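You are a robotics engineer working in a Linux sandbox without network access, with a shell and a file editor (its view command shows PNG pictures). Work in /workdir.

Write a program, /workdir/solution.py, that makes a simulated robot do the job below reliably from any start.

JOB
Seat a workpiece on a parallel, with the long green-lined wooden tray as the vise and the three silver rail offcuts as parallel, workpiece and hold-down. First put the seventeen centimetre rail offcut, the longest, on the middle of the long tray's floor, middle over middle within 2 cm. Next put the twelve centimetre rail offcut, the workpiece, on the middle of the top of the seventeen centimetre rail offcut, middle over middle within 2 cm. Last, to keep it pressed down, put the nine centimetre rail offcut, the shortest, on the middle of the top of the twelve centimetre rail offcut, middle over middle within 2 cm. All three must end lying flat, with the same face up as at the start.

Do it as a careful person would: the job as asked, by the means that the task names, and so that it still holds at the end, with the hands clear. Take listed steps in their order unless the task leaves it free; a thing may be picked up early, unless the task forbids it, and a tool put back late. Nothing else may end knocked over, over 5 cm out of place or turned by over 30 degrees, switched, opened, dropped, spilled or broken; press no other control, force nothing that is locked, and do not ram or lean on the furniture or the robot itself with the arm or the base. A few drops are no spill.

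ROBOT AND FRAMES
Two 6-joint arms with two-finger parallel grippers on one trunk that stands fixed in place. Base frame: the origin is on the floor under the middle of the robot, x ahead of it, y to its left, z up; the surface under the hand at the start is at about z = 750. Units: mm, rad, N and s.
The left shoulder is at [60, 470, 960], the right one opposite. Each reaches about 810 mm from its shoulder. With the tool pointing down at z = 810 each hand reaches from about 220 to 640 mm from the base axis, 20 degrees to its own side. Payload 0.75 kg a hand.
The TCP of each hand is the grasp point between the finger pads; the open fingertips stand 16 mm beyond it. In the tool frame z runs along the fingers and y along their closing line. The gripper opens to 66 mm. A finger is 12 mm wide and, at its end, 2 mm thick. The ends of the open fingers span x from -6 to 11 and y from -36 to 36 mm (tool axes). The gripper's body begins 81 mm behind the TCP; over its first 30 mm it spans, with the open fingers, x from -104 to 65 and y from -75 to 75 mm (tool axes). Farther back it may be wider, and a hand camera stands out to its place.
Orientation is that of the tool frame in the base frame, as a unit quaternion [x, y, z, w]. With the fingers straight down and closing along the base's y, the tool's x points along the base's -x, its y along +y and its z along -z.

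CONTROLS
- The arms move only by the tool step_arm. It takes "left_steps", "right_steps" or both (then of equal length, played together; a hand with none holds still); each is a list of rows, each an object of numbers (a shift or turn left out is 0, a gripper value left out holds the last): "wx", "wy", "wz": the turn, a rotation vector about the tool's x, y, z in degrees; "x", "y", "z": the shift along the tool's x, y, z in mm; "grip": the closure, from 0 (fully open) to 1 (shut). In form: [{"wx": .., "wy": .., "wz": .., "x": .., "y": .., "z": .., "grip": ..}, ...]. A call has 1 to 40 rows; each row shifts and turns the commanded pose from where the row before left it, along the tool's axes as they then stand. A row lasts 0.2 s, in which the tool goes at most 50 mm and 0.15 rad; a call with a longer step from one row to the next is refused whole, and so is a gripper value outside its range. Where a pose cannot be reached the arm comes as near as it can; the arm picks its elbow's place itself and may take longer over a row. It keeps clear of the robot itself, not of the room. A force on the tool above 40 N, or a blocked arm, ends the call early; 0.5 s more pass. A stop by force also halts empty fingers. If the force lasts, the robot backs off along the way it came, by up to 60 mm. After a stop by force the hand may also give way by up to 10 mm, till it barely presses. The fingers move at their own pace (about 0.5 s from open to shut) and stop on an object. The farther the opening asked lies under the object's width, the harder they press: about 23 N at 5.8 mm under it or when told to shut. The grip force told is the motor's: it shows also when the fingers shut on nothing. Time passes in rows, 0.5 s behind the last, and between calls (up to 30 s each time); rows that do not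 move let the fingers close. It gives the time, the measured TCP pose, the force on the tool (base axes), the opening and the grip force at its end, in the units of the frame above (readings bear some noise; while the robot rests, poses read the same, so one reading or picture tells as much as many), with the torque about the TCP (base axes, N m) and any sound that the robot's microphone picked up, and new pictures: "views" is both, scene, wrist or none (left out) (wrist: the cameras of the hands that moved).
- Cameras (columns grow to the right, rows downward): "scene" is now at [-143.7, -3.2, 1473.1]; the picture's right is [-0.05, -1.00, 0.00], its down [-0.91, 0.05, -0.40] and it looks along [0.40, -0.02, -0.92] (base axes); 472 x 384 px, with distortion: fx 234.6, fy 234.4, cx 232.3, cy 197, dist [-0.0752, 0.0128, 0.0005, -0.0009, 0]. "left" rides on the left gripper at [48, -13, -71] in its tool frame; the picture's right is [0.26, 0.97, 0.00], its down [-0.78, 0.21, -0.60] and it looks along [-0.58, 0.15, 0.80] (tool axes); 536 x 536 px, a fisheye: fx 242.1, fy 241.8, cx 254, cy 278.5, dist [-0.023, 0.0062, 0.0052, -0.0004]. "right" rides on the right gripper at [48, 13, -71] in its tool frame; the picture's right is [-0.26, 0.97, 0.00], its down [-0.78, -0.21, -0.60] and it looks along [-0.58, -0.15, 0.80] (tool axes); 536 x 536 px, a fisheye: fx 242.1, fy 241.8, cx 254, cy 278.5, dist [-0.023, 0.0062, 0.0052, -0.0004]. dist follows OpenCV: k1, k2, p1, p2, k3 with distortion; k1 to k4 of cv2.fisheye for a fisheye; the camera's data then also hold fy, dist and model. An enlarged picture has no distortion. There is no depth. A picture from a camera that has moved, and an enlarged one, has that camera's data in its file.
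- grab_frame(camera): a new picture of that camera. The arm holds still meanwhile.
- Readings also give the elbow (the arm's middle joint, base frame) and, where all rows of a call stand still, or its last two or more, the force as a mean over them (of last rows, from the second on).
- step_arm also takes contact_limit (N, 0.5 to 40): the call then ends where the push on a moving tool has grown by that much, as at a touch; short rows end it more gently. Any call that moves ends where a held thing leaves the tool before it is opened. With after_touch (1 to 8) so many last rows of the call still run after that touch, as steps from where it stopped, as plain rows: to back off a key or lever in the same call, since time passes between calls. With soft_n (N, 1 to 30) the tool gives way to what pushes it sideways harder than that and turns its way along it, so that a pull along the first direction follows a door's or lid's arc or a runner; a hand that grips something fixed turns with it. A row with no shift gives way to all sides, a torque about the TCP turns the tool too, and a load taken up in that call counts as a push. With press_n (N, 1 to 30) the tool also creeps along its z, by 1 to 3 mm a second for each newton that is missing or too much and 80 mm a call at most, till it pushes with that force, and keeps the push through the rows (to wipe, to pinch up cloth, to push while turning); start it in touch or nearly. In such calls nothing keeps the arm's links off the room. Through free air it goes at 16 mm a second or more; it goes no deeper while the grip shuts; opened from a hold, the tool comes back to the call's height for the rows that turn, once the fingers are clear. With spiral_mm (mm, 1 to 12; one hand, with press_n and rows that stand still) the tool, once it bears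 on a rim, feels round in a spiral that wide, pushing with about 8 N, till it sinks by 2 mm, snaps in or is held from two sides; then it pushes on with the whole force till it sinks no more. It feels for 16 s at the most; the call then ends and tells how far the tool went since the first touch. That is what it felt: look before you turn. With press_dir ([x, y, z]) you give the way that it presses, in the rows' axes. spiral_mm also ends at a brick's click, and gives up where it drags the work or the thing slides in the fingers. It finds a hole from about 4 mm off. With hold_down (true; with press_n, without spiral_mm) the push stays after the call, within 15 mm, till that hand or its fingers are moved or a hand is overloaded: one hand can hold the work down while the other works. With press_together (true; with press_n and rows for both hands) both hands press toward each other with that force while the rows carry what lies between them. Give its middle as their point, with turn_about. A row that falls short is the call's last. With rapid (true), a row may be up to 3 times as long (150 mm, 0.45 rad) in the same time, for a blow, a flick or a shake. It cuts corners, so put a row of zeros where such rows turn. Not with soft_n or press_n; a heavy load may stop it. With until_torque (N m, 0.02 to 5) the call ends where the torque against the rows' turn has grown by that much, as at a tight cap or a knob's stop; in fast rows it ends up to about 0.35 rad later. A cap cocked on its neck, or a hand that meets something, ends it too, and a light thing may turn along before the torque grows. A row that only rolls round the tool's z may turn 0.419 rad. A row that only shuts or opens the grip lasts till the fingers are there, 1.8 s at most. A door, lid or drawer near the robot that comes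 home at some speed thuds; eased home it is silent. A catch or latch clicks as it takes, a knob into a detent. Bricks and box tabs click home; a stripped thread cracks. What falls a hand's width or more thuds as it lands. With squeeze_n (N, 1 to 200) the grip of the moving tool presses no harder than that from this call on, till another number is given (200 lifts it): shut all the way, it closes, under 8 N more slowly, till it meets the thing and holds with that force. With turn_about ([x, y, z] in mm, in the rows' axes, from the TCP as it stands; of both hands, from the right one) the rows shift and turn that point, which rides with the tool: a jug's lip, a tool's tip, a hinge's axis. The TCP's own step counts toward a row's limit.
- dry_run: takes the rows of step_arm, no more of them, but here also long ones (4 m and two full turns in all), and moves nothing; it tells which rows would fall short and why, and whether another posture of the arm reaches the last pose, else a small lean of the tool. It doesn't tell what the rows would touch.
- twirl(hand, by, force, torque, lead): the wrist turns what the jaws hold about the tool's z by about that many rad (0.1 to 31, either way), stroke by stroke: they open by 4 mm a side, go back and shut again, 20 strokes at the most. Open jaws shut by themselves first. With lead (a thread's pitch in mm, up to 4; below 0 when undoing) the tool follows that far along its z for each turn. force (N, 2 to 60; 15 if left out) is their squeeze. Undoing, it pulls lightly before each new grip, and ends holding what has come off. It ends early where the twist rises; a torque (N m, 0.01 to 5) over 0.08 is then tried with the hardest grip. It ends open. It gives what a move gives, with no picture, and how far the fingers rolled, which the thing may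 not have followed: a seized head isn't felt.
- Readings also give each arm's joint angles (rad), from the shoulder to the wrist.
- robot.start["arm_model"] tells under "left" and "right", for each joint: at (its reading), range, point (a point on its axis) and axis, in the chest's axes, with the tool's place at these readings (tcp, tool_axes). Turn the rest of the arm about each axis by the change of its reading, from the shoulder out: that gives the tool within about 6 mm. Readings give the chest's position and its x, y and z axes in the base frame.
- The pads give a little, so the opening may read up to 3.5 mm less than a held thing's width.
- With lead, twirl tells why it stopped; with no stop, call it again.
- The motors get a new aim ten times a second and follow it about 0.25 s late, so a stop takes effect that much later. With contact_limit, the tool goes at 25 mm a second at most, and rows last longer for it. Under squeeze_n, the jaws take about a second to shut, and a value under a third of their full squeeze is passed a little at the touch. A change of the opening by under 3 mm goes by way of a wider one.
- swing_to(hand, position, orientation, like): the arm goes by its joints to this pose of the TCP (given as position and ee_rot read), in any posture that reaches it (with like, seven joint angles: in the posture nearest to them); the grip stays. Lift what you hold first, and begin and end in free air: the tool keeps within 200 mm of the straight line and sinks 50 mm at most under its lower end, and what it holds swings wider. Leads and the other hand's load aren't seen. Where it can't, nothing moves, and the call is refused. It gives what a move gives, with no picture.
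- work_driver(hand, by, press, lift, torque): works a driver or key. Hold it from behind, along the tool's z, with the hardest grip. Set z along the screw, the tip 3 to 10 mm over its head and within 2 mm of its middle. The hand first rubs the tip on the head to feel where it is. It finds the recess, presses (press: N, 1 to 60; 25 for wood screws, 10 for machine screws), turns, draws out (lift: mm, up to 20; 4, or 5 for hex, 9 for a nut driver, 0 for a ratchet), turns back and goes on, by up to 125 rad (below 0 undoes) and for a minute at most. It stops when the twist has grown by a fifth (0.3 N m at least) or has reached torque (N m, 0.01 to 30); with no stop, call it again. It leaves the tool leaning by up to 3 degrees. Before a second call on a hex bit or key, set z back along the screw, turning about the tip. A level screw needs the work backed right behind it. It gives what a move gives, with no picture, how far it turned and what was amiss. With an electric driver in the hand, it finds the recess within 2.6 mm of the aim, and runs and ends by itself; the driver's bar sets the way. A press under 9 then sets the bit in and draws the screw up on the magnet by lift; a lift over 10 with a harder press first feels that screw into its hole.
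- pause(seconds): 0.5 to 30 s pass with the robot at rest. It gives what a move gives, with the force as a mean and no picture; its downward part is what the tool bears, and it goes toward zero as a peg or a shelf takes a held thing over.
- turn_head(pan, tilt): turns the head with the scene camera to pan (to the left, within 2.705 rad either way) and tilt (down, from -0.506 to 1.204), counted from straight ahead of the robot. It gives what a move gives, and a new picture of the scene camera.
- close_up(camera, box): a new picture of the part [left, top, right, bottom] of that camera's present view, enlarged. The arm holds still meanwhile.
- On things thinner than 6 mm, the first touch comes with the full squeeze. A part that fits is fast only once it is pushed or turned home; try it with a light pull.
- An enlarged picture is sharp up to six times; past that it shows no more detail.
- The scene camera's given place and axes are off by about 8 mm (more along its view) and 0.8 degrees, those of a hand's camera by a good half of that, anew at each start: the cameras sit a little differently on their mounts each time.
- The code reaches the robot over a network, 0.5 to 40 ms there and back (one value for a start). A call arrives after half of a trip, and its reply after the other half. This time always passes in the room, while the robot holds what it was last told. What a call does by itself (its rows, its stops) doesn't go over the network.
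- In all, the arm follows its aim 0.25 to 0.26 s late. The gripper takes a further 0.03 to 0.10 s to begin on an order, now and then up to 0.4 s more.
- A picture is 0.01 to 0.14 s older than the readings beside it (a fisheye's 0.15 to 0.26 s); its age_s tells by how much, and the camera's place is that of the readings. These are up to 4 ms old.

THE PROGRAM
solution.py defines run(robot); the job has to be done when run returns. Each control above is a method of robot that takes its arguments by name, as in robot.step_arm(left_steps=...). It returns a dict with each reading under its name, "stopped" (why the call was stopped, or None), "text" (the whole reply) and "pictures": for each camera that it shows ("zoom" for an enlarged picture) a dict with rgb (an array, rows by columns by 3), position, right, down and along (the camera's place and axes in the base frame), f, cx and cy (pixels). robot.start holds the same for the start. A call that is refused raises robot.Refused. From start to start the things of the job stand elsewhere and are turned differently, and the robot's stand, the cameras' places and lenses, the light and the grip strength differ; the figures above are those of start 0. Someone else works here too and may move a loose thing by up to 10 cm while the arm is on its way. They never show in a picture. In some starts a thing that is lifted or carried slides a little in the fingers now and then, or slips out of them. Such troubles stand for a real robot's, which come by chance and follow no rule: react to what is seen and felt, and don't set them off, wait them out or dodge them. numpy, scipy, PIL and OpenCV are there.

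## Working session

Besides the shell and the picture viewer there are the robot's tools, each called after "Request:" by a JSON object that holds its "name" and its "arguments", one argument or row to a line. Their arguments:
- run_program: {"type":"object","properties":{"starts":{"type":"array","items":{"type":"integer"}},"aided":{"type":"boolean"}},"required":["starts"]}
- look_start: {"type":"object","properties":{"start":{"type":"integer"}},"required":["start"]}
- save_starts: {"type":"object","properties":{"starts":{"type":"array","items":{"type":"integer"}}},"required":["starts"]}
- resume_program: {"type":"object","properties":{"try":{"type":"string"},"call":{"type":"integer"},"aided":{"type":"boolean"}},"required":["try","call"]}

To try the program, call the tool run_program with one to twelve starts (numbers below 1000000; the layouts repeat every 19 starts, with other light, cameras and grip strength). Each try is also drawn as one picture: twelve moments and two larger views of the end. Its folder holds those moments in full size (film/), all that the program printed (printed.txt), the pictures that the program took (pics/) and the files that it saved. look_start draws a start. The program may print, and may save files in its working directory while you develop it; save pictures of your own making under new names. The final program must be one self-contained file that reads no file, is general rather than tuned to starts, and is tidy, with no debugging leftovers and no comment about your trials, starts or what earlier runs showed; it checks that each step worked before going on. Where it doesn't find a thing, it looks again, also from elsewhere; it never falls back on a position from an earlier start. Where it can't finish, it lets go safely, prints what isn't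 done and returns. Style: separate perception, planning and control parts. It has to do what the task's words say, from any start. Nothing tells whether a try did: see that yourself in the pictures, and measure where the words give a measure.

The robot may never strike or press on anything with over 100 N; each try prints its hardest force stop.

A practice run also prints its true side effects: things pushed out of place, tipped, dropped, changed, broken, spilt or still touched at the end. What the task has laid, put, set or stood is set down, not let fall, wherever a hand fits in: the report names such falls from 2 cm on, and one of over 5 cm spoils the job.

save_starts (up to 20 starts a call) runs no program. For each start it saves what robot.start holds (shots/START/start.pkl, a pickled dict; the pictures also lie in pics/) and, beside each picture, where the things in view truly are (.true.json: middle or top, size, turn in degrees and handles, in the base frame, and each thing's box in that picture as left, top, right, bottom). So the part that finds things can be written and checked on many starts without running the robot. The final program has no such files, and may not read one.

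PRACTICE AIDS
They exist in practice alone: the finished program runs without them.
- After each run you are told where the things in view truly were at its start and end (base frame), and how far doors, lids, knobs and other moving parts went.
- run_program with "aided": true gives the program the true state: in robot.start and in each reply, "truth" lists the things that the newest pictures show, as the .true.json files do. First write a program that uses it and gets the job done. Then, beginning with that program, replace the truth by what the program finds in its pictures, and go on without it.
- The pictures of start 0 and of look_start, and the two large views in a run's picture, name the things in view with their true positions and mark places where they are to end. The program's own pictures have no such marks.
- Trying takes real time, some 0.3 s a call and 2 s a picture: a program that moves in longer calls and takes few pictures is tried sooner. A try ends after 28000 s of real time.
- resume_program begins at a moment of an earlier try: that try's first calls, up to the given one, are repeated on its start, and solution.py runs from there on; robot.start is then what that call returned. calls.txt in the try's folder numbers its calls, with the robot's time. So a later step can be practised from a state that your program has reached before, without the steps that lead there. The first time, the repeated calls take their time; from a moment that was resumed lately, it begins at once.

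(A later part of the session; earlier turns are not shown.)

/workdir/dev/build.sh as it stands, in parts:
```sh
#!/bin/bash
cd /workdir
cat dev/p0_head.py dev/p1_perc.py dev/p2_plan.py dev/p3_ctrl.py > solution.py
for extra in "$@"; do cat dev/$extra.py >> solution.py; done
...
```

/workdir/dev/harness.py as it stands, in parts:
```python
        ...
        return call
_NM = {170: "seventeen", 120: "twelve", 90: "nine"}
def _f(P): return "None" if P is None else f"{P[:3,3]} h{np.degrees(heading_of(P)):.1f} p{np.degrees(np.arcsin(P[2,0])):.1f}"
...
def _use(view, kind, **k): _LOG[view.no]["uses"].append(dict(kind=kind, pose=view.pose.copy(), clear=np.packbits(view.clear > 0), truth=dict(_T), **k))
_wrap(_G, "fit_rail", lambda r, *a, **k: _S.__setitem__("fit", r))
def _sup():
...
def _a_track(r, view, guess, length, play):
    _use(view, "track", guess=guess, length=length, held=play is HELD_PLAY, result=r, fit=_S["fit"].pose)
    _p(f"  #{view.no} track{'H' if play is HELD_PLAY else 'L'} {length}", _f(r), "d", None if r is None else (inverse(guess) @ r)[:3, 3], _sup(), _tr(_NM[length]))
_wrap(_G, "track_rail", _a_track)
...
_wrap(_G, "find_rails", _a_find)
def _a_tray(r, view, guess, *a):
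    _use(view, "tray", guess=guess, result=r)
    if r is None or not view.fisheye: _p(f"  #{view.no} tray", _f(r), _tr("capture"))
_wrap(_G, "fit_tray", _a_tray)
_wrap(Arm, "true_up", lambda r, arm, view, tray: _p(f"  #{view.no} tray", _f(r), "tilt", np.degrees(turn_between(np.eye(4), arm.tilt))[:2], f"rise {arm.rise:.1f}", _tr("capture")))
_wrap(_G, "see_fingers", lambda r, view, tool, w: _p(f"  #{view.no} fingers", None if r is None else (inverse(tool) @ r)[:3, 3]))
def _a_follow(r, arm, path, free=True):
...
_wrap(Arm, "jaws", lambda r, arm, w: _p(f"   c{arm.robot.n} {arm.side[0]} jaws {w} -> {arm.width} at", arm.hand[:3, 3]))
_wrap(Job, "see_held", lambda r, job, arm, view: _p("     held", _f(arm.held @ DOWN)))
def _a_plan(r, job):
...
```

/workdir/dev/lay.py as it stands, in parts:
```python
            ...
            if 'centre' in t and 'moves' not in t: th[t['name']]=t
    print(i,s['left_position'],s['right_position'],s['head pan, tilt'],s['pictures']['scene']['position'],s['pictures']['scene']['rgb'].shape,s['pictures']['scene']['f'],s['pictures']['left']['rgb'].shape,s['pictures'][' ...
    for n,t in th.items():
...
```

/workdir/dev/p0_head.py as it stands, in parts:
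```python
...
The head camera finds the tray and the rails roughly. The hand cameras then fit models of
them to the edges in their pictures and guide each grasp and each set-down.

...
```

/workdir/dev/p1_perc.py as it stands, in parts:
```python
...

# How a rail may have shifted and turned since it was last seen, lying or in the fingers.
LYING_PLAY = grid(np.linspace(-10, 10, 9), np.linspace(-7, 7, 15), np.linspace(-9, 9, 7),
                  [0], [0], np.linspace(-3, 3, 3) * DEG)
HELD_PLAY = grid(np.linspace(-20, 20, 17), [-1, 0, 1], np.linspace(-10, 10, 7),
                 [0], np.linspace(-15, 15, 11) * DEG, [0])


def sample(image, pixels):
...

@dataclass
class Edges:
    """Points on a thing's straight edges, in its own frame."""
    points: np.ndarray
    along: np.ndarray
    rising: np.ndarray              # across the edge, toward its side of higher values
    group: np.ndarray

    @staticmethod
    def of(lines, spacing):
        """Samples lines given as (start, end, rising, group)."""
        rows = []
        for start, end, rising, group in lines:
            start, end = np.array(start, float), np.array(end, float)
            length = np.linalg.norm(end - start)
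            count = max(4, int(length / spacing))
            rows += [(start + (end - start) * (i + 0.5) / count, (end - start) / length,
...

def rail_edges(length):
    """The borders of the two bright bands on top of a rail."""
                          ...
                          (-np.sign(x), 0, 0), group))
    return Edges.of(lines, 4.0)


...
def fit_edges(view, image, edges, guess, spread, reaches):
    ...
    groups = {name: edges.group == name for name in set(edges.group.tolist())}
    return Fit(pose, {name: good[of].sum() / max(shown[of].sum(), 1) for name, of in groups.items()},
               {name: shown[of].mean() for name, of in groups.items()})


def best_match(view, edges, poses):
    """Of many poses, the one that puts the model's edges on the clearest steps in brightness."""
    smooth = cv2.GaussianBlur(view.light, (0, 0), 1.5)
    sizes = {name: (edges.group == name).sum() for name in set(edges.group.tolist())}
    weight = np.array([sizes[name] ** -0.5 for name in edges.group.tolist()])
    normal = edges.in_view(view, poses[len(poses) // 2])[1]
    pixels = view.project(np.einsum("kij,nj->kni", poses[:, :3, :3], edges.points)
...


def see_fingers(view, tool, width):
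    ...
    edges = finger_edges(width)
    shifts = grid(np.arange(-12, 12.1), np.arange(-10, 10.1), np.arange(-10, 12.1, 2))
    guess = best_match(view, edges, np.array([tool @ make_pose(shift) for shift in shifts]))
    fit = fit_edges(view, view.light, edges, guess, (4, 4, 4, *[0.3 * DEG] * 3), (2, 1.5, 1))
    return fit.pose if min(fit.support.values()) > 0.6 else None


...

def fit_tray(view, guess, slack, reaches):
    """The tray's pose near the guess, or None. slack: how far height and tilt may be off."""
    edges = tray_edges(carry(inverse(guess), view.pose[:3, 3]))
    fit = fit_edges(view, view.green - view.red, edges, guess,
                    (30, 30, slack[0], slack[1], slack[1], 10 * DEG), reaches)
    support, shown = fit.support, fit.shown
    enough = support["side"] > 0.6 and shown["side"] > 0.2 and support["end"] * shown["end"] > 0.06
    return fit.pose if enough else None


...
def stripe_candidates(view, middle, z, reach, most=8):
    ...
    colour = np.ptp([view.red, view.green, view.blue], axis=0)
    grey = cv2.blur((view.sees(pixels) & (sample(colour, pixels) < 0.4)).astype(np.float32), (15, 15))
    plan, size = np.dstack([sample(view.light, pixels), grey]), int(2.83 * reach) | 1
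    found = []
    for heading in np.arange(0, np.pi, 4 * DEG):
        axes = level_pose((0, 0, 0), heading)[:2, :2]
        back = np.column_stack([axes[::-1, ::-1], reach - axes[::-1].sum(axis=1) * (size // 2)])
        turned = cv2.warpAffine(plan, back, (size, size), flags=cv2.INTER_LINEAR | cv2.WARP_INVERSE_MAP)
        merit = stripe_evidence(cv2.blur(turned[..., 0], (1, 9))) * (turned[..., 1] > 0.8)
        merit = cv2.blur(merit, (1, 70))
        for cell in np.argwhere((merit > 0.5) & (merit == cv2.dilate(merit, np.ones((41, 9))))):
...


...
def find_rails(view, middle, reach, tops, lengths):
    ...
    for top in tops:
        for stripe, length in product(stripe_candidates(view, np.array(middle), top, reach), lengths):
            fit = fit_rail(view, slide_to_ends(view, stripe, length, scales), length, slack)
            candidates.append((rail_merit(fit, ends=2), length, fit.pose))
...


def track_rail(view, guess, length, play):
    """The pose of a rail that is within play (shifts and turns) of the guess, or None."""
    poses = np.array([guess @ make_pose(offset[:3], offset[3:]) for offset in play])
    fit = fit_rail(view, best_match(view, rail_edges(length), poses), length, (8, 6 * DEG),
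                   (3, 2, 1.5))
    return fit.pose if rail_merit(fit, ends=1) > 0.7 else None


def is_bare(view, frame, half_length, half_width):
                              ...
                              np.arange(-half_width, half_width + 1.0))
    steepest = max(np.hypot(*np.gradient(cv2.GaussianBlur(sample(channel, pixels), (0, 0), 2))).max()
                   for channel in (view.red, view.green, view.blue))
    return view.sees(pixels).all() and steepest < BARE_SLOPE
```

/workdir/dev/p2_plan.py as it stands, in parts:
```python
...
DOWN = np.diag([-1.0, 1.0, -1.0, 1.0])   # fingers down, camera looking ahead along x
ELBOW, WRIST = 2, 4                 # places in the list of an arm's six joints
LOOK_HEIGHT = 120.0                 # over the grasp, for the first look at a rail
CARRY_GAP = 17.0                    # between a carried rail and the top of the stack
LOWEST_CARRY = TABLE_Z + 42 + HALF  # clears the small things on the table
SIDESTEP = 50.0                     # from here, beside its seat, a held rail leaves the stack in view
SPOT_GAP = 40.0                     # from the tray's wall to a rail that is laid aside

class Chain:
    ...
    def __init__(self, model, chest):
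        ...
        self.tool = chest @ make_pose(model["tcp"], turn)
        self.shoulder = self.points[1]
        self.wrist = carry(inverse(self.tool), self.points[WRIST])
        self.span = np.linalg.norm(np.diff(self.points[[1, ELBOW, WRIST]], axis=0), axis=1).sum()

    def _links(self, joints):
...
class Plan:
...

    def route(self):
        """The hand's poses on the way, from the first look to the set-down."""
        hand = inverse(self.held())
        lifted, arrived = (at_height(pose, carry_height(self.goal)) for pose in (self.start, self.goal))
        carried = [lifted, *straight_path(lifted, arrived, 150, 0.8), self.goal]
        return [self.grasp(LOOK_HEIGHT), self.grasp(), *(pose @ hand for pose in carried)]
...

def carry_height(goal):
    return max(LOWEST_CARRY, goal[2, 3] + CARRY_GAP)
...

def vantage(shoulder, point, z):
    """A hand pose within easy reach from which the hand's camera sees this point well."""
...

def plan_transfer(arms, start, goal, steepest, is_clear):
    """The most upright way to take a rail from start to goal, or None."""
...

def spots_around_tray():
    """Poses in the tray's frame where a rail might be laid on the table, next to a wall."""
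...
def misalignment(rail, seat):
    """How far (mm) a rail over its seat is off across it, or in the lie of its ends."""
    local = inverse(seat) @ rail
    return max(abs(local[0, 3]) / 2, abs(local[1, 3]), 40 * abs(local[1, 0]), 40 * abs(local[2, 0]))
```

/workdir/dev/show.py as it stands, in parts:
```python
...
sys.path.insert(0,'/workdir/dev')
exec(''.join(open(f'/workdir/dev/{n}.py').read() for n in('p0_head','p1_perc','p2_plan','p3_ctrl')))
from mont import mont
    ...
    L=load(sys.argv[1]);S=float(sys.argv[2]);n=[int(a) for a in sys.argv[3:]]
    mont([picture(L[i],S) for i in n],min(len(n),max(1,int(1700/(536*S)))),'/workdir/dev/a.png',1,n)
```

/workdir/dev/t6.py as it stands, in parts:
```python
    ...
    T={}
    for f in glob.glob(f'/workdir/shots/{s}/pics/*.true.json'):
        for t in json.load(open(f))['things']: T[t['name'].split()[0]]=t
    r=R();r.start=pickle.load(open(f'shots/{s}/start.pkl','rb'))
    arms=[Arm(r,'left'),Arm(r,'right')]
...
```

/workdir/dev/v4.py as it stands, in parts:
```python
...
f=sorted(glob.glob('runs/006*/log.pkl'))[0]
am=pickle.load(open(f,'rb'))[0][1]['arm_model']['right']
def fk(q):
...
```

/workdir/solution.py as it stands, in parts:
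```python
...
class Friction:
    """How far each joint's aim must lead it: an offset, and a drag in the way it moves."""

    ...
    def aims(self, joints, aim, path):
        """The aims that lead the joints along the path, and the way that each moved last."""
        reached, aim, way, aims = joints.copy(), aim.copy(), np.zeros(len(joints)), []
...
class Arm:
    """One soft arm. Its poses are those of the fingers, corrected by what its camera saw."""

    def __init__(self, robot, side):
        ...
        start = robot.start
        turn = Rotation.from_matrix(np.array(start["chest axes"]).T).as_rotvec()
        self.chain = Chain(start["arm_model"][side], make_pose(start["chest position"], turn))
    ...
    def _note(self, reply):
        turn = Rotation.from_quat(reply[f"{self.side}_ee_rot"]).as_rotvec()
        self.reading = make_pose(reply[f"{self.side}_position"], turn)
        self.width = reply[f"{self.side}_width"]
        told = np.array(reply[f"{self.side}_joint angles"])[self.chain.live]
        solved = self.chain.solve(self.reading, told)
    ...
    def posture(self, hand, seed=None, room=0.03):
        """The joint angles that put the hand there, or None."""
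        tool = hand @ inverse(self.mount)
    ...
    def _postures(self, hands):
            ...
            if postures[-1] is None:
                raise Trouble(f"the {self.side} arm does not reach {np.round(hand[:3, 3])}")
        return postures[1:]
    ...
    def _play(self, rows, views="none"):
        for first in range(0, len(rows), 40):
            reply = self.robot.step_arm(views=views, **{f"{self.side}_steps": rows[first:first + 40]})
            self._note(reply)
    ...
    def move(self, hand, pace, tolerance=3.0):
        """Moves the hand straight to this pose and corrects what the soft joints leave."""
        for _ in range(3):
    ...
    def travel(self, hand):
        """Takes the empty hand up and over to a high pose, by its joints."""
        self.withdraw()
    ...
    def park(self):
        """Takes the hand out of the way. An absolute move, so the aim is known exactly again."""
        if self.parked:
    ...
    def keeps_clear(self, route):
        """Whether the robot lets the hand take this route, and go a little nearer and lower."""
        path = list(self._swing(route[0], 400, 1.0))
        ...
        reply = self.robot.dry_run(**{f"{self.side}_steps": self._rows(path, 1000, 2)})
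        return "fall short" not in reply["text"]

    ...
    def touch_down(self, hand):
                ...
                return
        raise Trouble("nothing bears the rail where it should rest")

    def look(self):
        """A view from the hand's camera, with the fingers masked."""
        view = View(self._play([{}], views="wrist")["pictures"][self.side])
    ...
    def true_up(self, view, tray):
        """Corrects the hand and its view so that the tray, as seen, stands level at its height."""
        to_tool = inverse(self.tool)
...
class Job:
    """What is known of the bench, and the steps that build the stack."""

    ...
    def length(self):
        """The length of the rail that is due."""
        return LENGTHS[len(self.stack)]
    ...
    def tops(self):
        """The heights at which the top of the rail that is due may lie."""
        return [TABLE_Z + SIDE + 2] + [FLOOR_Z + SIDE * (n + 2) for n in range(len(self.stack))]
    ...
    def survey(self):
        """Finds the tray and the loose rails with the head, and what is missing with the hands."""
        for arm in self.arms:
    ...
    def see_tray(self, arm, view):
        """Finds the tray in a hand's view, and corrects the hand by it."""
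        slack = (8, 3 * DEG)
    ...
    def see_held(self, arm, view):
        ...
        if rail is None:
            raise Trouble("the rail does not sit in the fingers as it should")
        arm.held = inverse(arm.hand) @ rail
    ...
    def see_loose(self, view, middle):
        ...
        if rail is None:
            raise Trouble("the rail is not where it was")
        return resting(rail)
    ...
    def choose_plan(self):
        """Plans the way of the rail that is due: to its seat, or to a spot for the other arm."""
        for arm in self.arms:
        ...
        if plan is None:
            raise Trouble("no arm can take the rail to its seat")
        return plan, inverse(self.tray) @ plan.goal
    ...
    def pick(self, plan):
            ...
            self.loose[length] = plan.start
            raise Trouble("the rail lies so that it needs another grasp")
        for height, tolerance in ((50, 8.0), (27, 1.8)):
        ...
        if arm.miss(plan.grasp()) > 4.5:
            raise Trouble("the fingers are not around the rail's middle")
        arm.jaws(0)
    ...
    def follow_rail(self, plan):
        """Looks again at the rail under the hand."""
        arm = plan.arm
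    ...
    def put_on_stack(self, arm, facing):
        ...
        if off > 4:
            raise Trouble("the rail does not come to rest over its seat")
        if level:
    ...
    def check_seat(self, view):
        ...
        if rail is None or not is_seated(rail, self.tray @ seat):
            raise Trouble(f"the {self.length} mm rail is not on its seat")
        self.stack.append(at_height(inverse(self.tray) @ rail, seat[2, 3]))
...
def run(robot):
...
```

```bash
cd /workdir; cat > dev/t8.py <<'EOF'
import sys,time,pickle,json,glob
exec(''.join(open(f'dev/{n}.py').read() for n in('p0_head','p1_perc','p2_plan','p3_ctrl')))
np.set_printoptions(precision=0,suppress=True,linewidth=200)
class R: pass
ims=[]
for s in range(19):
    T={}
    for f in glob.glob(f'/workdir/shots/{s}/pics/*.true.json'):
        for t in json.load(open(f))['things']: T[t['name']]=t
    K={k.split()[0]:v for k,v in T.items()}
    r=R();r.start=pickle.load(open(f'shots/{s}/start.pkl','rb'))
    arms=[Arm(r,'left'),Arm(r,'right')]
    tray=level_pose((*K['capture']['centre'][:2],755),(K['capture']['yaw']+90)*DEG)
    im=np.full((300,560,3),255,np.uint8)
    def px(p): return np.column_stack([280-p[:,1]/2,380-p[:,0]/2]).astype(np.int32)
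    def box(P,a,b,col,th=1): cv2.polylines(im,[px(carry(P,[(-a,-b,0),(a,-b,0),(a,b,0),(-a,b,0)]))],True,col,th)
    for lv,n in enumerate(('seventeen','twelve','nine')):
        st=level_pose((*K[n]['centre'][:2],762.5),(K[n]['yaw']+90)*DEG);goal=raised(tray,12.5+25*lv)
        p=plan_transfer(arms,st,goal,25*DEG,lambda p:True)
        if p is not None:
            for P in straight_path(p.start,p.goal,25,.2): box(P,LENGTHS[lv]/2,12.5,(200,200,200))
        box(st,LENGTHS[lv]/2,12.5,(255,0,0),2)
    box(tray,125,65,(0,150,0),2)
    for k,t in T.items():
        if k.split()[0] not in('capture','seventeen','twelve','nine') and 'size' in t and 'centre' in t:
            if s==0: print(k,t)
            box(level_pose(t['centre'],t.get('yaw',0)*DEG),t['size'][0]/2,t['size'][1]/2,(0,0,255) if t['size'][2]>45 else (0,200,255),2)
    cv2.putText(im,str(s),(5,20),0,.7,(0,0,0),2);cv2.rectangle(im,(0,0),(559,299),(0,0,0))
    ims.append(im)
ims.append(np.full_like(im,255))
cv2.imwrite('dev/a.png',cv2.resize(np.vstack([np.hstack(ims[i:i+4]) for i in range(0,20,4)]),None,fx=.75,fy=.75,interpolation=cv2.INTER_AREA))
EOF
python dev/t8.py
```

```text
eraser {'name': 'eraser', 'centre': [515.0, -135.0, 756.0], 'size': [62.0, 22.0, 12.0], 'yaw': -15.0, 'tilt': 0, 'foot_top_z': [750.0, 762.0], 'box': [83, 215, 97, 232]}
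score card {'name': 'score card', 'centre': [560.0, -40.0, 750.0], 'size': [127.0, 76.0, 0.0], 'yaw': -86.0, 'tilt': 0, 'foot_top_z': [750.0, 750.0]}
chess clock {'name': 'chess clock', 'centre': [563.0, -270.0, 779.0], 'size': [170.0, 124.0, 58.0], 'yaw': -90.0, 'tilt': 0, 'foot_top_z': [750.0, 808.0], 'box': [13, 200, 75, 247]}
pencil {'name': 'pencil', 'centre': [635.0, -40.0, 754.0], 'size': [172.0, 8.0, 8.0], 'yaw': -96.0, 'tilt': 0, 'foot_top_z': [750.0, 758.0]}
```

View /workdir/dev/a.png

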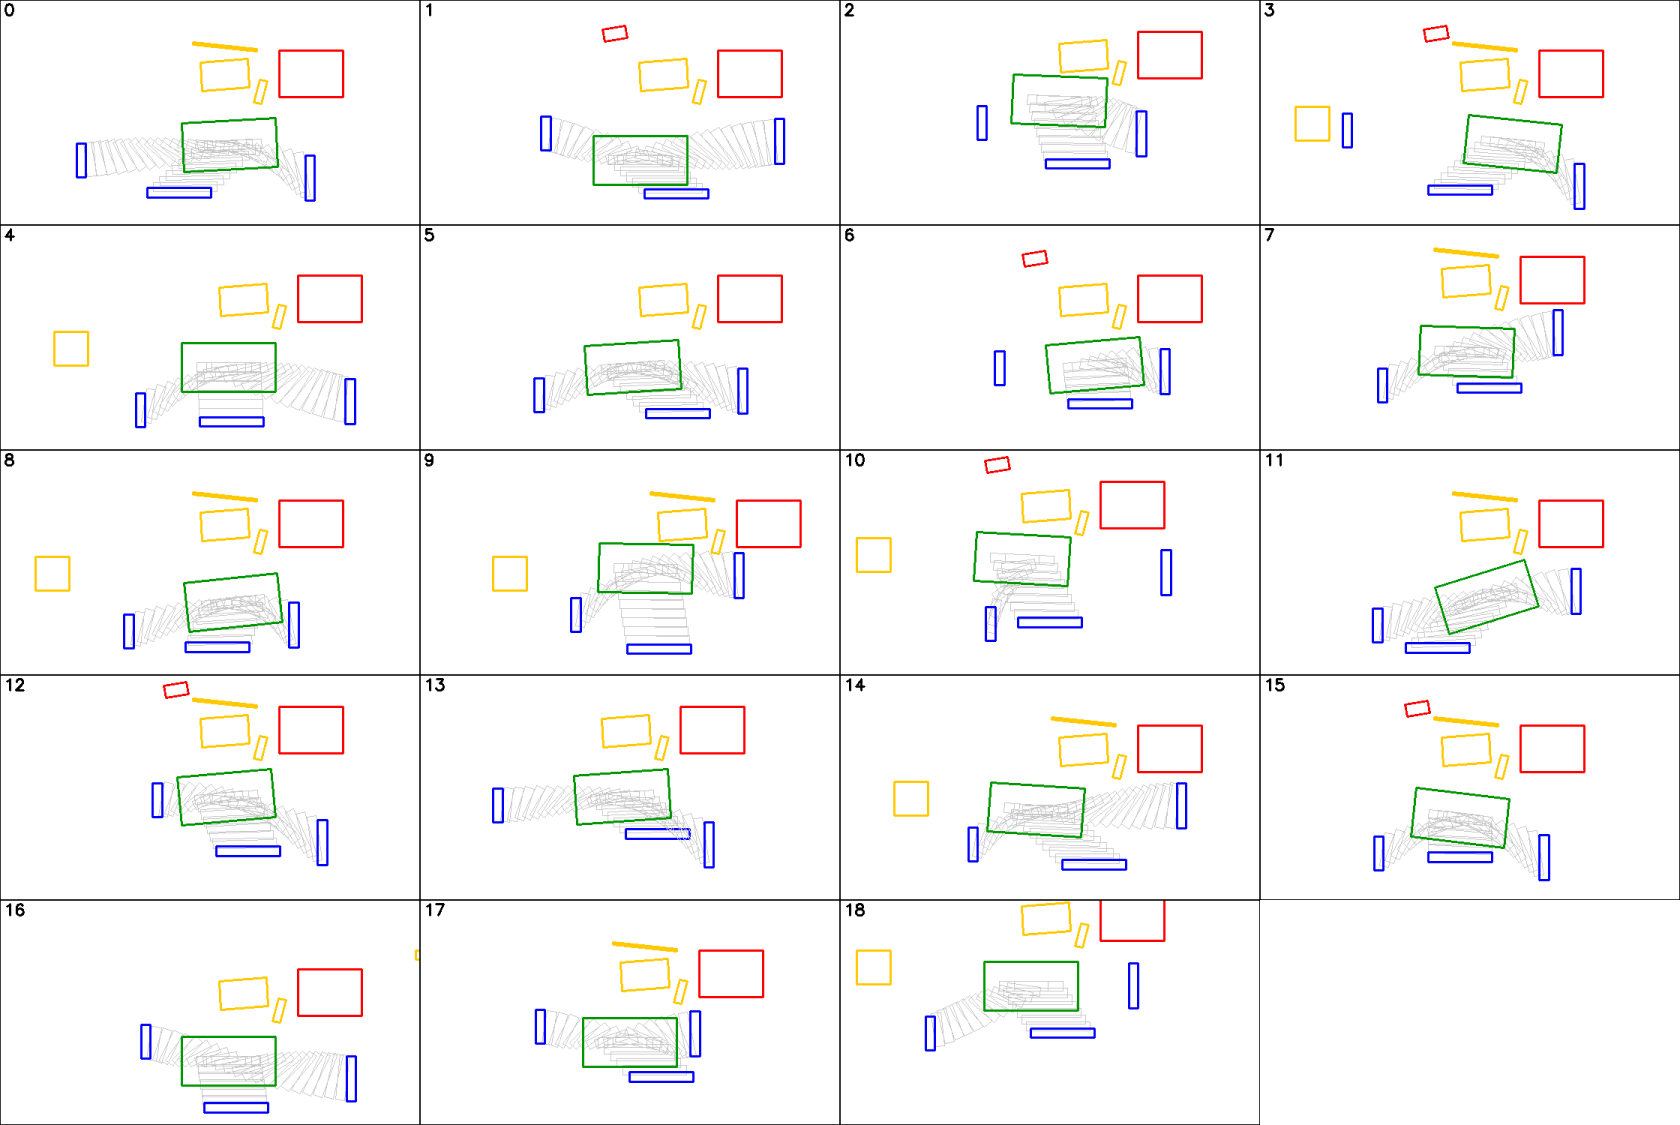

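```bash
cd /workdir; python dev/show.py 009_start0 1.5 30 31; grep -v '^   c' runs/009_start0/trace.txt | cut -c1-170 | tail -40
```

```text
  #49 trackL 90 [333.7 339.  762.1] h179.1 p1.5 d [-0.6 -0.1  0.4] si0.82/0.9 sl0.98/1.0 fr1.00/1.0 ba1.00/1.0 true [333.0, 343.0, 763.0] -90.0
  #50 trackH 90 [334.2 339.7 834.8] h179.2 p2.2 d [ 0.6  0.6 -0.4] si0.67/0.5 sl0.85/1.0 fr1.00/0.8 ba1.00/1.0 true [334.0, 344.0, 836.0] -90.0
     held [4.8 0.1 6.7] h-0.2 p-3.3
  #51 trackH 90 [319.1 -50.6 832.8] h-87.4 p-1.0 d [-0.4  0.4 -0.1] si1.00/0.5 sl0.97/1.0 fr1.00/0.8 ba0.75/1.0 true [317.0, -50.0, 832.0] 4.0
     held [5.2 0.5 6.8] h-0.2 p-4.0
  #52 trackH 90 [369.3 -49.3 834.5] h-87.4 p-0.0 d [ 0.1  0.2 -0.2] si1.00/0.5 sl0.97/1.0 fr1.00/0.8 ba1.00/1.0 true [367.0, -49.0, 834.0] 4.0
     held [5.2 0.7 7. ] h-0.2 p-4.0
  #52 tray [374.4 -53.4 755. ] h92.4 p0.0 tilt [0.7 0.4] rise -0.8 true [373.0, -53.0, 758.0] 3.0
  #53 trackH 90 [372.8 -51.7 827.9] h-87.3 p0.3 d [-0.1 -0.1 -0.2] si1.00/0.5 sl0.97/1.0 fr1.00/0.8 ba1.00/1.0 true [371.0, -51.0, 830.0] 4.0
     held [5.3 0.6 7.2] h-0.1 p-4.0
  #53 tray None true [373.0, -53.0, 758.0] 3.0
  #53 tray None true [373.0, -53.0, 758.0] 3.0
PRINT Setback: the tray is not where it was.
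  #55 tray [360.6 -58.7 749.1] h93.9 p-0.0 true [373.0, -53.0, 758.0] 3.0
  #55 find [90] 
  #56 find [90] 
  #57 find [90] 90 [319.7 333.1 755.2] h-0.2 p-0.1 true [336.0, 342.0, 763.0] -90.0
   dry every row is in reach
PLAN 90 left pitch 5 lean 0 [319.7 333.1 762.5] h179.8 p0.0 -> [359.2 -57.  811.6] h-86.0 p0.0 spots 17
  #58 find [90] 90 [336.6 336.8 760.8] h-1.1 p0.8 true [336.0, 342.0, 763.0] -90.0
   dry every row is in reach
  #59 trackL 90 [336.4 337.5 759.8] h178.9 p0.8 d [ 0.3 -0.7 -1. ] si1.00/1.0 sl1.00/1.0 fr1.00/1.0 ba1.00/1.0 true [336.0, 342.0, 763.0] -90.0
  #60 trackL 90 [336.6 337.5 759.9] h178.8 p0.8 d [-0.2 -0.   0.1] si0.95/1.0 sl1.00/1.0 fr1.00/1.0 ba1.00/1.0 true [336.0, 342.0, 763.0] -90.0
  #61 trackL 90 [336.6 337.5 759.7] h178.6 p1.1 d [ 0.   0.1 -0.1] si0.87/0.9 sl0.98/1.0 fr1.00/1.0 ba1.00/1.0 true [336.0, 342.0, 763.0] -90.0
  #62 trackH 90 [336.2 338.  829.5] h178.4 p2.0 d [ 0.5 -0.9 -0. ] si0.67/0.5 sl0.90/1.0 fr1.00/0.6 ba0.88/1.0 true [336.0, 342.0, 832.0] -91.0
     held [2.8 0.1 8.4] h0.6 p-3.0
  #63 trackH 90 [311.8 -58.7 820.8] h-85.9 p-1.6 d [-0.4  0.6 -3.4] si1.00/0.5 sl1.00/1.0 fr1.00/0.8 ba0.88/1.0 true [310.0, -58.0, 823.0] 5.0
     held [ 3.4  0.8 11.8] h0.4 p-4.3
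  #64 trackH 90 [359.6 -56.6 828.4] h-86.3 p0.3 d [-0.5 -0.2 -0. ] si1.00/0.5 sl1.00/1.0 fr1.00/0.8 ba1.00/1.0 true [357.0, -56.0, 830.0] 5.0
     held [ 3.8  0.6 11.7] h0.5 p-4.0
  #64 tray None true [373.0, -53.0, 758.0] 3.0
  #64 tray None true [373.0, -53.0, 758.0] 3.0
PRINT Setback: the tray is not where it was.
PRINT [array([[ 1. ,  0. ,  0. ,  0.2],
       [-0. ,  1. ,  0. ,  0.1],
       [ 0. ,  0. ,  1. , 12.5],
       [ 0. ,  0. ,  0. ,  1. ]]), array([[ 1. , -0. ,  0. ,  1.8],
       [ 0. ,  1. ,  0. ,  1.1],
       [ 0. ,  0. ,  1. , 37.5],
       [ 0. ,  0. ,  0. ,  1. ]])]
```

View /workdir/dev/a.png

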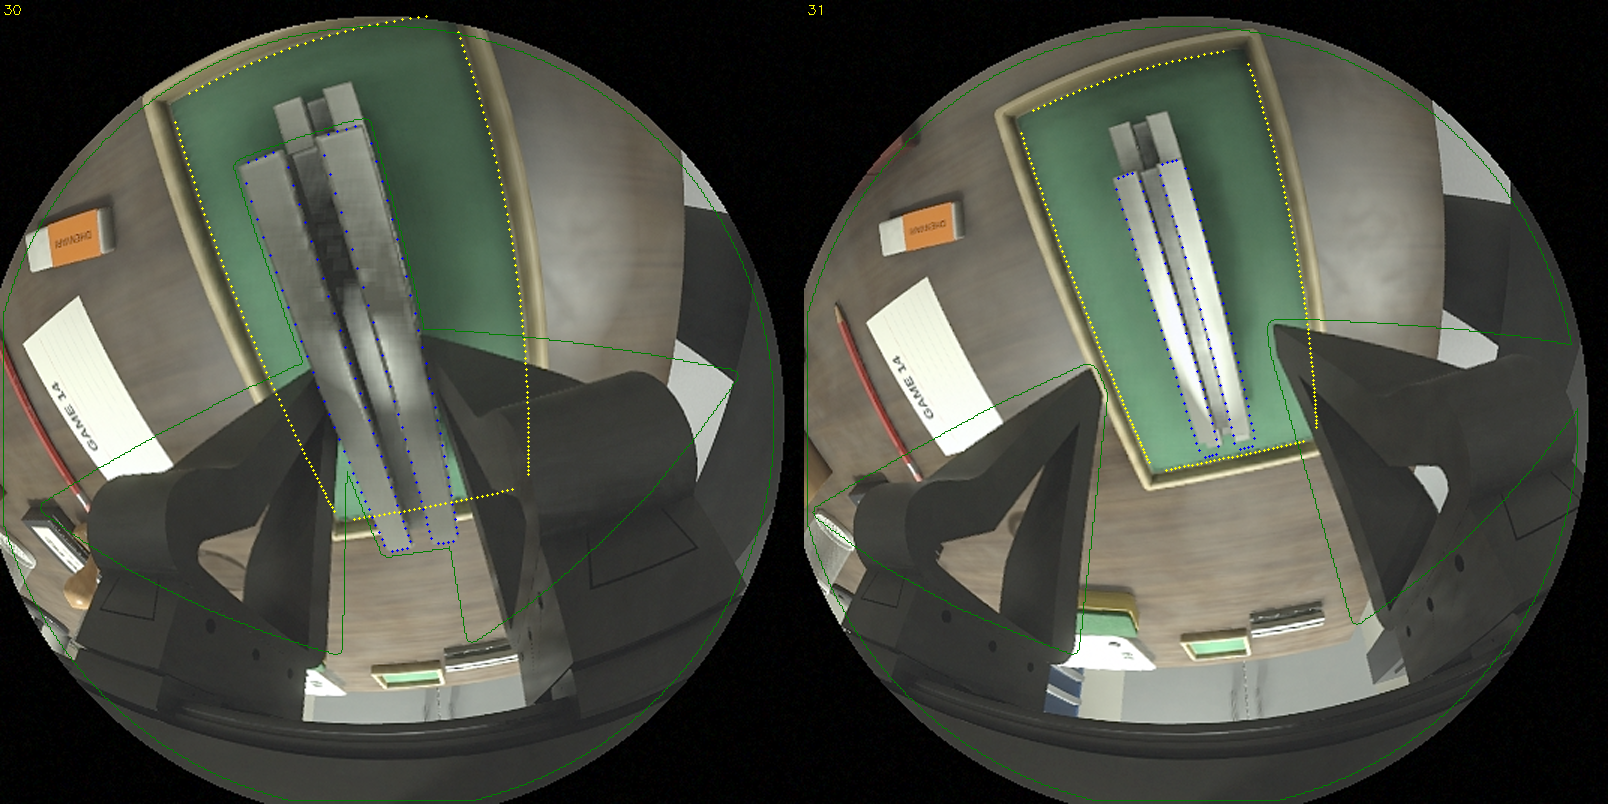

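```bash
cd /workdir/dev && mkdir -p old && cp p1_perc.py p2_plan.py p3_ctrl.py harness.py old/ && python - <<'EOF'
import re
s=open('p1_perc.py').read()
def rep(a,b):
    global s
    assert s.count(a)==1,(s.count(a),a)
    s=s.replace(a,b)
rep('''
# How a rail may have shifted and turned since it was last seen, lying or in the fingers.
LYING_PLAY = grid(np.linspace(-10, 10, 9), np.linspace(-7, 7, 15), np.linspace(-9, 9, 7),
                  [0], [0], np.linspace(-3, 3, 3) * DEG)
HELD_PLAY = grid(np.linspace(-20, 20, 17), [-1, 0, 1], np.linspace(-10, 10, 7),
                 [0], np.linspace(-15, 15, 11) * DEG, [0])
''','''

@dataclass
class Play:
    """How a rail may lie off the pose at which it is expected."""
    offsets: np.ndarray             # the shifts and turns that are tried
    slack: tuple                    # how far its height and its pitch may be off beyond them


LYING = Play(grid(np.linspace(-10, 10, 9), np.linspace(-7, 7, 15), np.linspace(-9, 9, 7),
                  [0], [0], np.linspace(-3, 3, 3) * DEG), (8, 6 * DEG))
HELD = Play(grid(np.linspace(-20, 20, 17), [-1, 0, 1], np.linspace(-10, 10, 7),
                 [0], np.linspace(-15, 15, 11) * DEG, [0]), (8, 6 * DEG))
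STACKED = Play(grid(np.linspace(-12, 12, 13), np.linspace(-7, 7, 15), [0],
                    [0], [0], np.linspace(-6, 6, 7) * DEG), (1, 0.3 * DEG))
''')
rep('''def rail_edges(length):''','''def rail_edges(length, spacing=4.0):''')
rep('''    return Edges.of(lines, 4.0)''','''    return Edges.of(lines, spacing)''')
rep('''def best_match(view, edges, poses):
    """Of many poses, the one that puts the model's edges on the clearest steps in brightness."""
    smooth = cv2.GaussianBlur(view.light, (0, 0), 1.5)
''','''def best_match(view, image, edges, guess, offsets):
    """The guess, shifted and turned by that offset which best puts the model on edges."""
    poses = np.array([guess @ make_pose(offset[:3], offset[3:]) for offset in offsets])
    smooth = cv2.GaussianBlur(image, (0, 0), 1.5)
''')
rep('''    normal = edges.in_view(view, poses[len(poses) // 2])[1]''','''    normal = edges.in_view(view, guess)[1]''')
rep('''    shifts = grid(np.arange(-12, 12.1), np.arange(-10, 10.1), np.arange(-10, 12.1, 2))
    guess = best_match(view, edges, np.array([tool @ make_pose(shift) for shift in shifts]))
    fit = fit_edges(view, view.light, edges, guess, (4, 4, 4, *[0.3 * DEG] * 3), (2, 1.5, 1))
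''','''    offsets = grid(range(-12, 13), range(-10, 11), range(-10, 13, 2), [0], [0], [0])
    guess = best_match(view, view.green, edges, tool, offsets)
    fit = fit_edges(view, view.green, edges, guess, (4, 4, 4, *[0.3 * DEG] * 3), (2, 1.5, 1))
''')
rep('''def fit_tray(view, guess, slack, reaches):
    """The tray's pose near the guess, or None. slack: how far height and tilt may be off."""
''','''def fit_tray(view, guess, slack, reaches, needs_end=True):
    """The tray's pose near the guess, or None. slack: how far height and tilt may be off."""
''')
rep('''    support, shown = fit.support, fit.shown
    enough = support["side"] > 0.6 and shown["side"] > 0.2 and support["end"] * shown["end"] > 0.06
    return fit.pose if enough else None
''','''    sides = fit.support["side"] > 0.6 and fit.shown["side"] > 0.15
    end = fit.support["end"] * fit.shown["end"] > 0.06
    return fit.pose if sides and (end or not needs_end and fit.shown["end"] < 0.15) else None
''')
rep('''    """The pose of a rail that is within play (shifts and turns) of the guess, or None."""
    poses = np.array([guess @ make_pose(offset[:3], offset[3:]) for offset in play])
    fit = fit_rail(view, best_match(view, rail_edges(length), poses), length, (8, 6 * DEG),
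                   (3, 2, 1.5))
    return fit.pose if rail_merit(fit, ends=1) > 0.7 else None
''','''    """The pose of a rail that is within this play of the guess, or None."""
    guess = best_match(view, view.light, rail_edges(length), guess, play.offsets)
    fit = fit_rail(view, guess, length, play.slack, (3, 2, 1.5))
    return fit.pose if rail_merit(fit, ends=1) > 0.7 else None


def is_missing(view, rail, length):
    """Whether the view shows that a rail, of which little may be in sight, is not there."""
    fit = fit_edges(view, view.light, rail_edges(length, 1.0), rail,
                    (3, 3, 0.3, 0.1 * DEG, 0.1 * DEG, 0.1 * DEG), (4, 3, 2))
    return fit.shown["side"] * length > 4 and fit.support["side"] + fit.support["slot"] < 1
''')
rep('''    return Fit(pose, {name: good[of].sum() / max(shown[of].sum(), 1) for name, of in groups.items()},
               {name: shown[of].mean() for name, of in groups.items()})
''','''    support = {name: good[of].sum() / max(shown[of].sum(), 1) for name, of in groups.items()}
    return Fit(pose, support, {name: shown[of].mean() for name, of in groups.items()})
''')
rep('''    grey = cv2.blur((view.sees(pixels) & (sample(colour, pixels) < 0.4)).astype(np.float32), (15, 15))
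    plan, size = np.dstack([sample(view.light, pixels), grey]), int(2.83 * reach) | 1
    found = []
''','''    grey = (view.sees(pixels) & (sample(colour, pixels) < 0.4)).astype(np.float32)
    plan = np.dstack([sample(view.light, pixels), cv2.blur(grey, (15, 15))])
    size, found = int(2.83 * reach) | 1, []
''')
rep('''        turned = cv2.warpAffine(plan, back, (size, size), flags=cv2.INTER_LINEAR | cv2.WARP_INVERSE_MAP)
''','''        turned = cv2.warpAffine(plan, back, (size, size),
                                flags=cv2.INTER_LINEAR | cv2.WARP_INVERSE_MAP)
''')
rep('''        for stripe, length in product(stripe_candidates(view, np.array(middle), top, reach), lengths):
''','''        stripes = stripe_candidates(view, np.array(middle), top, reach)
        for stripe, length in product(stripes, lengths):
''')
rep('''    steepest = max(np.hypot(*np.gradient(cv2.GaussianBlur(sample(channel, pixels), (0, 0), 2))).max()
                   for channel in (view.red, view.green, view.blue))
''','''    plans = (cv2.GaussianBlur(sample(channel, pixels), (0, 0), 2)
             for channel in (view.red, view.green, view.blue))
    steepest = max(np.hypot(*np.gradient(plan)).max() for plan in plans)
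''')
open('p1_perc.py','w').write(s)

s=open('p2_plan.py').read()
rep('''ELBOW, WRIST = 2, 4                 # places in the list of an arm's six joints''','''SHOULDER, ELBOW, WRIST = 1, 2, 4    # places in the list of an arm's six joints''')
rep('''CARRY_GAP = 17.0 ''','''CARRY_GAP = 22.0 ''')
rep('''SIDESTEP = 50.0                     # from here, beside its seat, a held rail leaves the stack in view
''','''HOVER_GAP = 11.0                    # under a rail that is being lined up with its seat
STEEPEST_PITCH = 25 * DEG
''')
rep('''        self.shoulder = self.points[1]''','''        self.shoulder = self.points[SHOULDER]''')
rep('''        self.span = np.linalg.norm(np.diff(self.points[[1, ELBOW, WRIST]], axis=0), axis=1).sum()
''','''        links = np.diff(self.points[[SHOULDER, ELBOW, WRIST]], axis=0)
        self.span = np.linalg.norm(links, axis=1).sum()
''')
rep('''        lifted, arrived = (at_height(pose, carry_height(self.goal)) for pose in (self.start, self.goal))
''','''        lifted, arrived = (at_height(end, self.carry_height()) for end in (self.start, self.goal))
''')
rep('''    def route(self):''','''    def carry_height(self):
        return max(LOWEST_CARRY, self.start[2, 3] + CARRY_GAP, self.goal[2, 3] + CARRY_GAP)

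    def short_of_goal(self):
        """The rail's pose from which the hand's camera still sees the tray's near end."""
        return at_height(self.goal @ make_pose((-20 - 150 * self.pitch, 0, 0)), self.carry_height())

    def route(self):''')
a=s.index('def carry_height(goal)');b=s.index('def vantage')
s=s[:a]+s[b:]
a=s.index('def plan_transfer');b=s.index('def spots_around_tray')
s=s[:a]+'''def least_lean(plan, is_clear, leans=(0, 10, 15, 20, 25, 30)):
    """The plan with the least of these leans (degrees) that lets it work, or None."""
    for lean in leans:
        leaned = replace(plan, lean=-np.sign(plan.start[0, 1]) * lean * DEG)
        if leaned.strain() < np.inf and is_clear(leaned):
            return leaned
    return None


def plan_transfer(arms, start, goal, is_clear):
    """The most upright way to take a rail from start to goal, or None."""
    for pitch in np.arange(0, STEEPEST_PITCH + DEG, 5 * DEG):
        plans = [Plan(arm, first, last, pitch) for arm, first, last
                 in product(arms, (start, start @ FLIP), (goal, goal @ FLIP))]
        plans = sorted((plan for plan in plans if plan.strain() < np.inf), key=Plan.strain)
        for plan in plans:
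            if is_clear(plan):
                return plan
        leaned = [plan for plan in (least_lean(plan, is_clear) for plan in plans[:2]) if plan]
        if leaned:
            return min(leaned, key=lambda plan: abs(plan.lean))
    return None


def plan_relay(arms, start, spots, goal, is_clear):
    """A way to a free spot from which some arm can take the rail on to the goal, or None."""
    plans = [plan_transfer(arms, start, spot, is_clear) for spot in spots
             if plan_transfer(arms, spot, goal, lambda plan: True)]
    return min(filter(None, plans), key=lambda plan: plan.pitch + abs(plan.lean), default=None)


'''+s[b:]
rep('''    local = inverse(seat) @ rail
    return max(abs(local[0, 3]) / 2, abs(local[1, 3]), 40 * abs(local[1, 0]), 40 * abs(local[2, 0]))
''','''    local = np.abs(inverse(seat) @ rail)
    return max(local[0, 3] / 2, local[1, 3], 40 * local[1, 0], 30 * local[2, 0])
''')
s=s.replace('''def least_lean(plan, is_clear, leans=(0, 10, 15, 20, 25, 30)):
    """The plan with the least of these leans (degrees) that lets it work, or None."""
    for lean in leans:''','''def least_lean(plan, is_clear):
    """The plan with the least lean that lets it work, or None."""
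    for lean in (0, 10, 15, 20, 25, 30):''')
open('p2_plan.py','w').write(s)
EOF
cat > p3_ctrl.py <<'EOF'


# ------------------------------------------------------------------------------ control

APPROACH_WIDTH = 40.0               # the opening with which the fingers go down beside a rail
RELEASE_WIDTH = 54.0
SAFE_Z = 885.0                      # the empty hand travels at or above this height
STILL = [{}] * 3                    # rows in which the arm comes to rest
STEADY, SLOW = (20.0, 0.09), (8.0, 0.04)    # mm and rad in a row
PARK = (300.0, 400.0, 1030.0)       # for the left hand; out of the head camera's way
HEAD_TILES = ((410, 0), (410, -320), (410, 320))
LOOKOUTS = ((270, 0), (340, -270), (340, 270), (460, 0), (490, -270), (490, 270))
MOST_ROUNDS = 8


class Friction:
    """How far each joint's aim must lead it: an offset, and a drag in the way it moves."""
    SCATTER = np.array([2, 4, 8, 3, 5, 4]) / 1000       # of the lead, from move to move
    LEAST_MOVE = np.array([2, 3, 2, 2, 2, 2]) / 1000

    def __init__(self, chain):
        self.chain = chain
        self.values = np.array([(0, 3), (-29, 21), (-6, 8), (0, 3), (0, 3), (0, 3)]) / 1000
        doubt = np.array([(3, 3), (10, 8), (8, 5), (5, 3), (5, 3), (5, 3)]) / 1000
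        self.doubt = np.array([np.diag(row ** 2) for row in doubt])

    def _terms(self, joints, way):
        """What offset and drag are multiplied by; the shoulder bears more at a long reach."""
        load = np.hypot(*(self.chain.pose(joints)[:2, 3] - self.chain.shoulder[:2])) / 500
        terms = np.column_stack([np.ones(len(way)), way])
        terms[SHOULDER] *= load, 0.4 + 0.6 * load
        return terms

    def aims(self, joints, aim, path):
        """The aims that lead the joints along the path, and the way that each moved last."""
        reached, aim, way, aims = joints.copy(), aim.copy(), np.zeros(len(joints)), []
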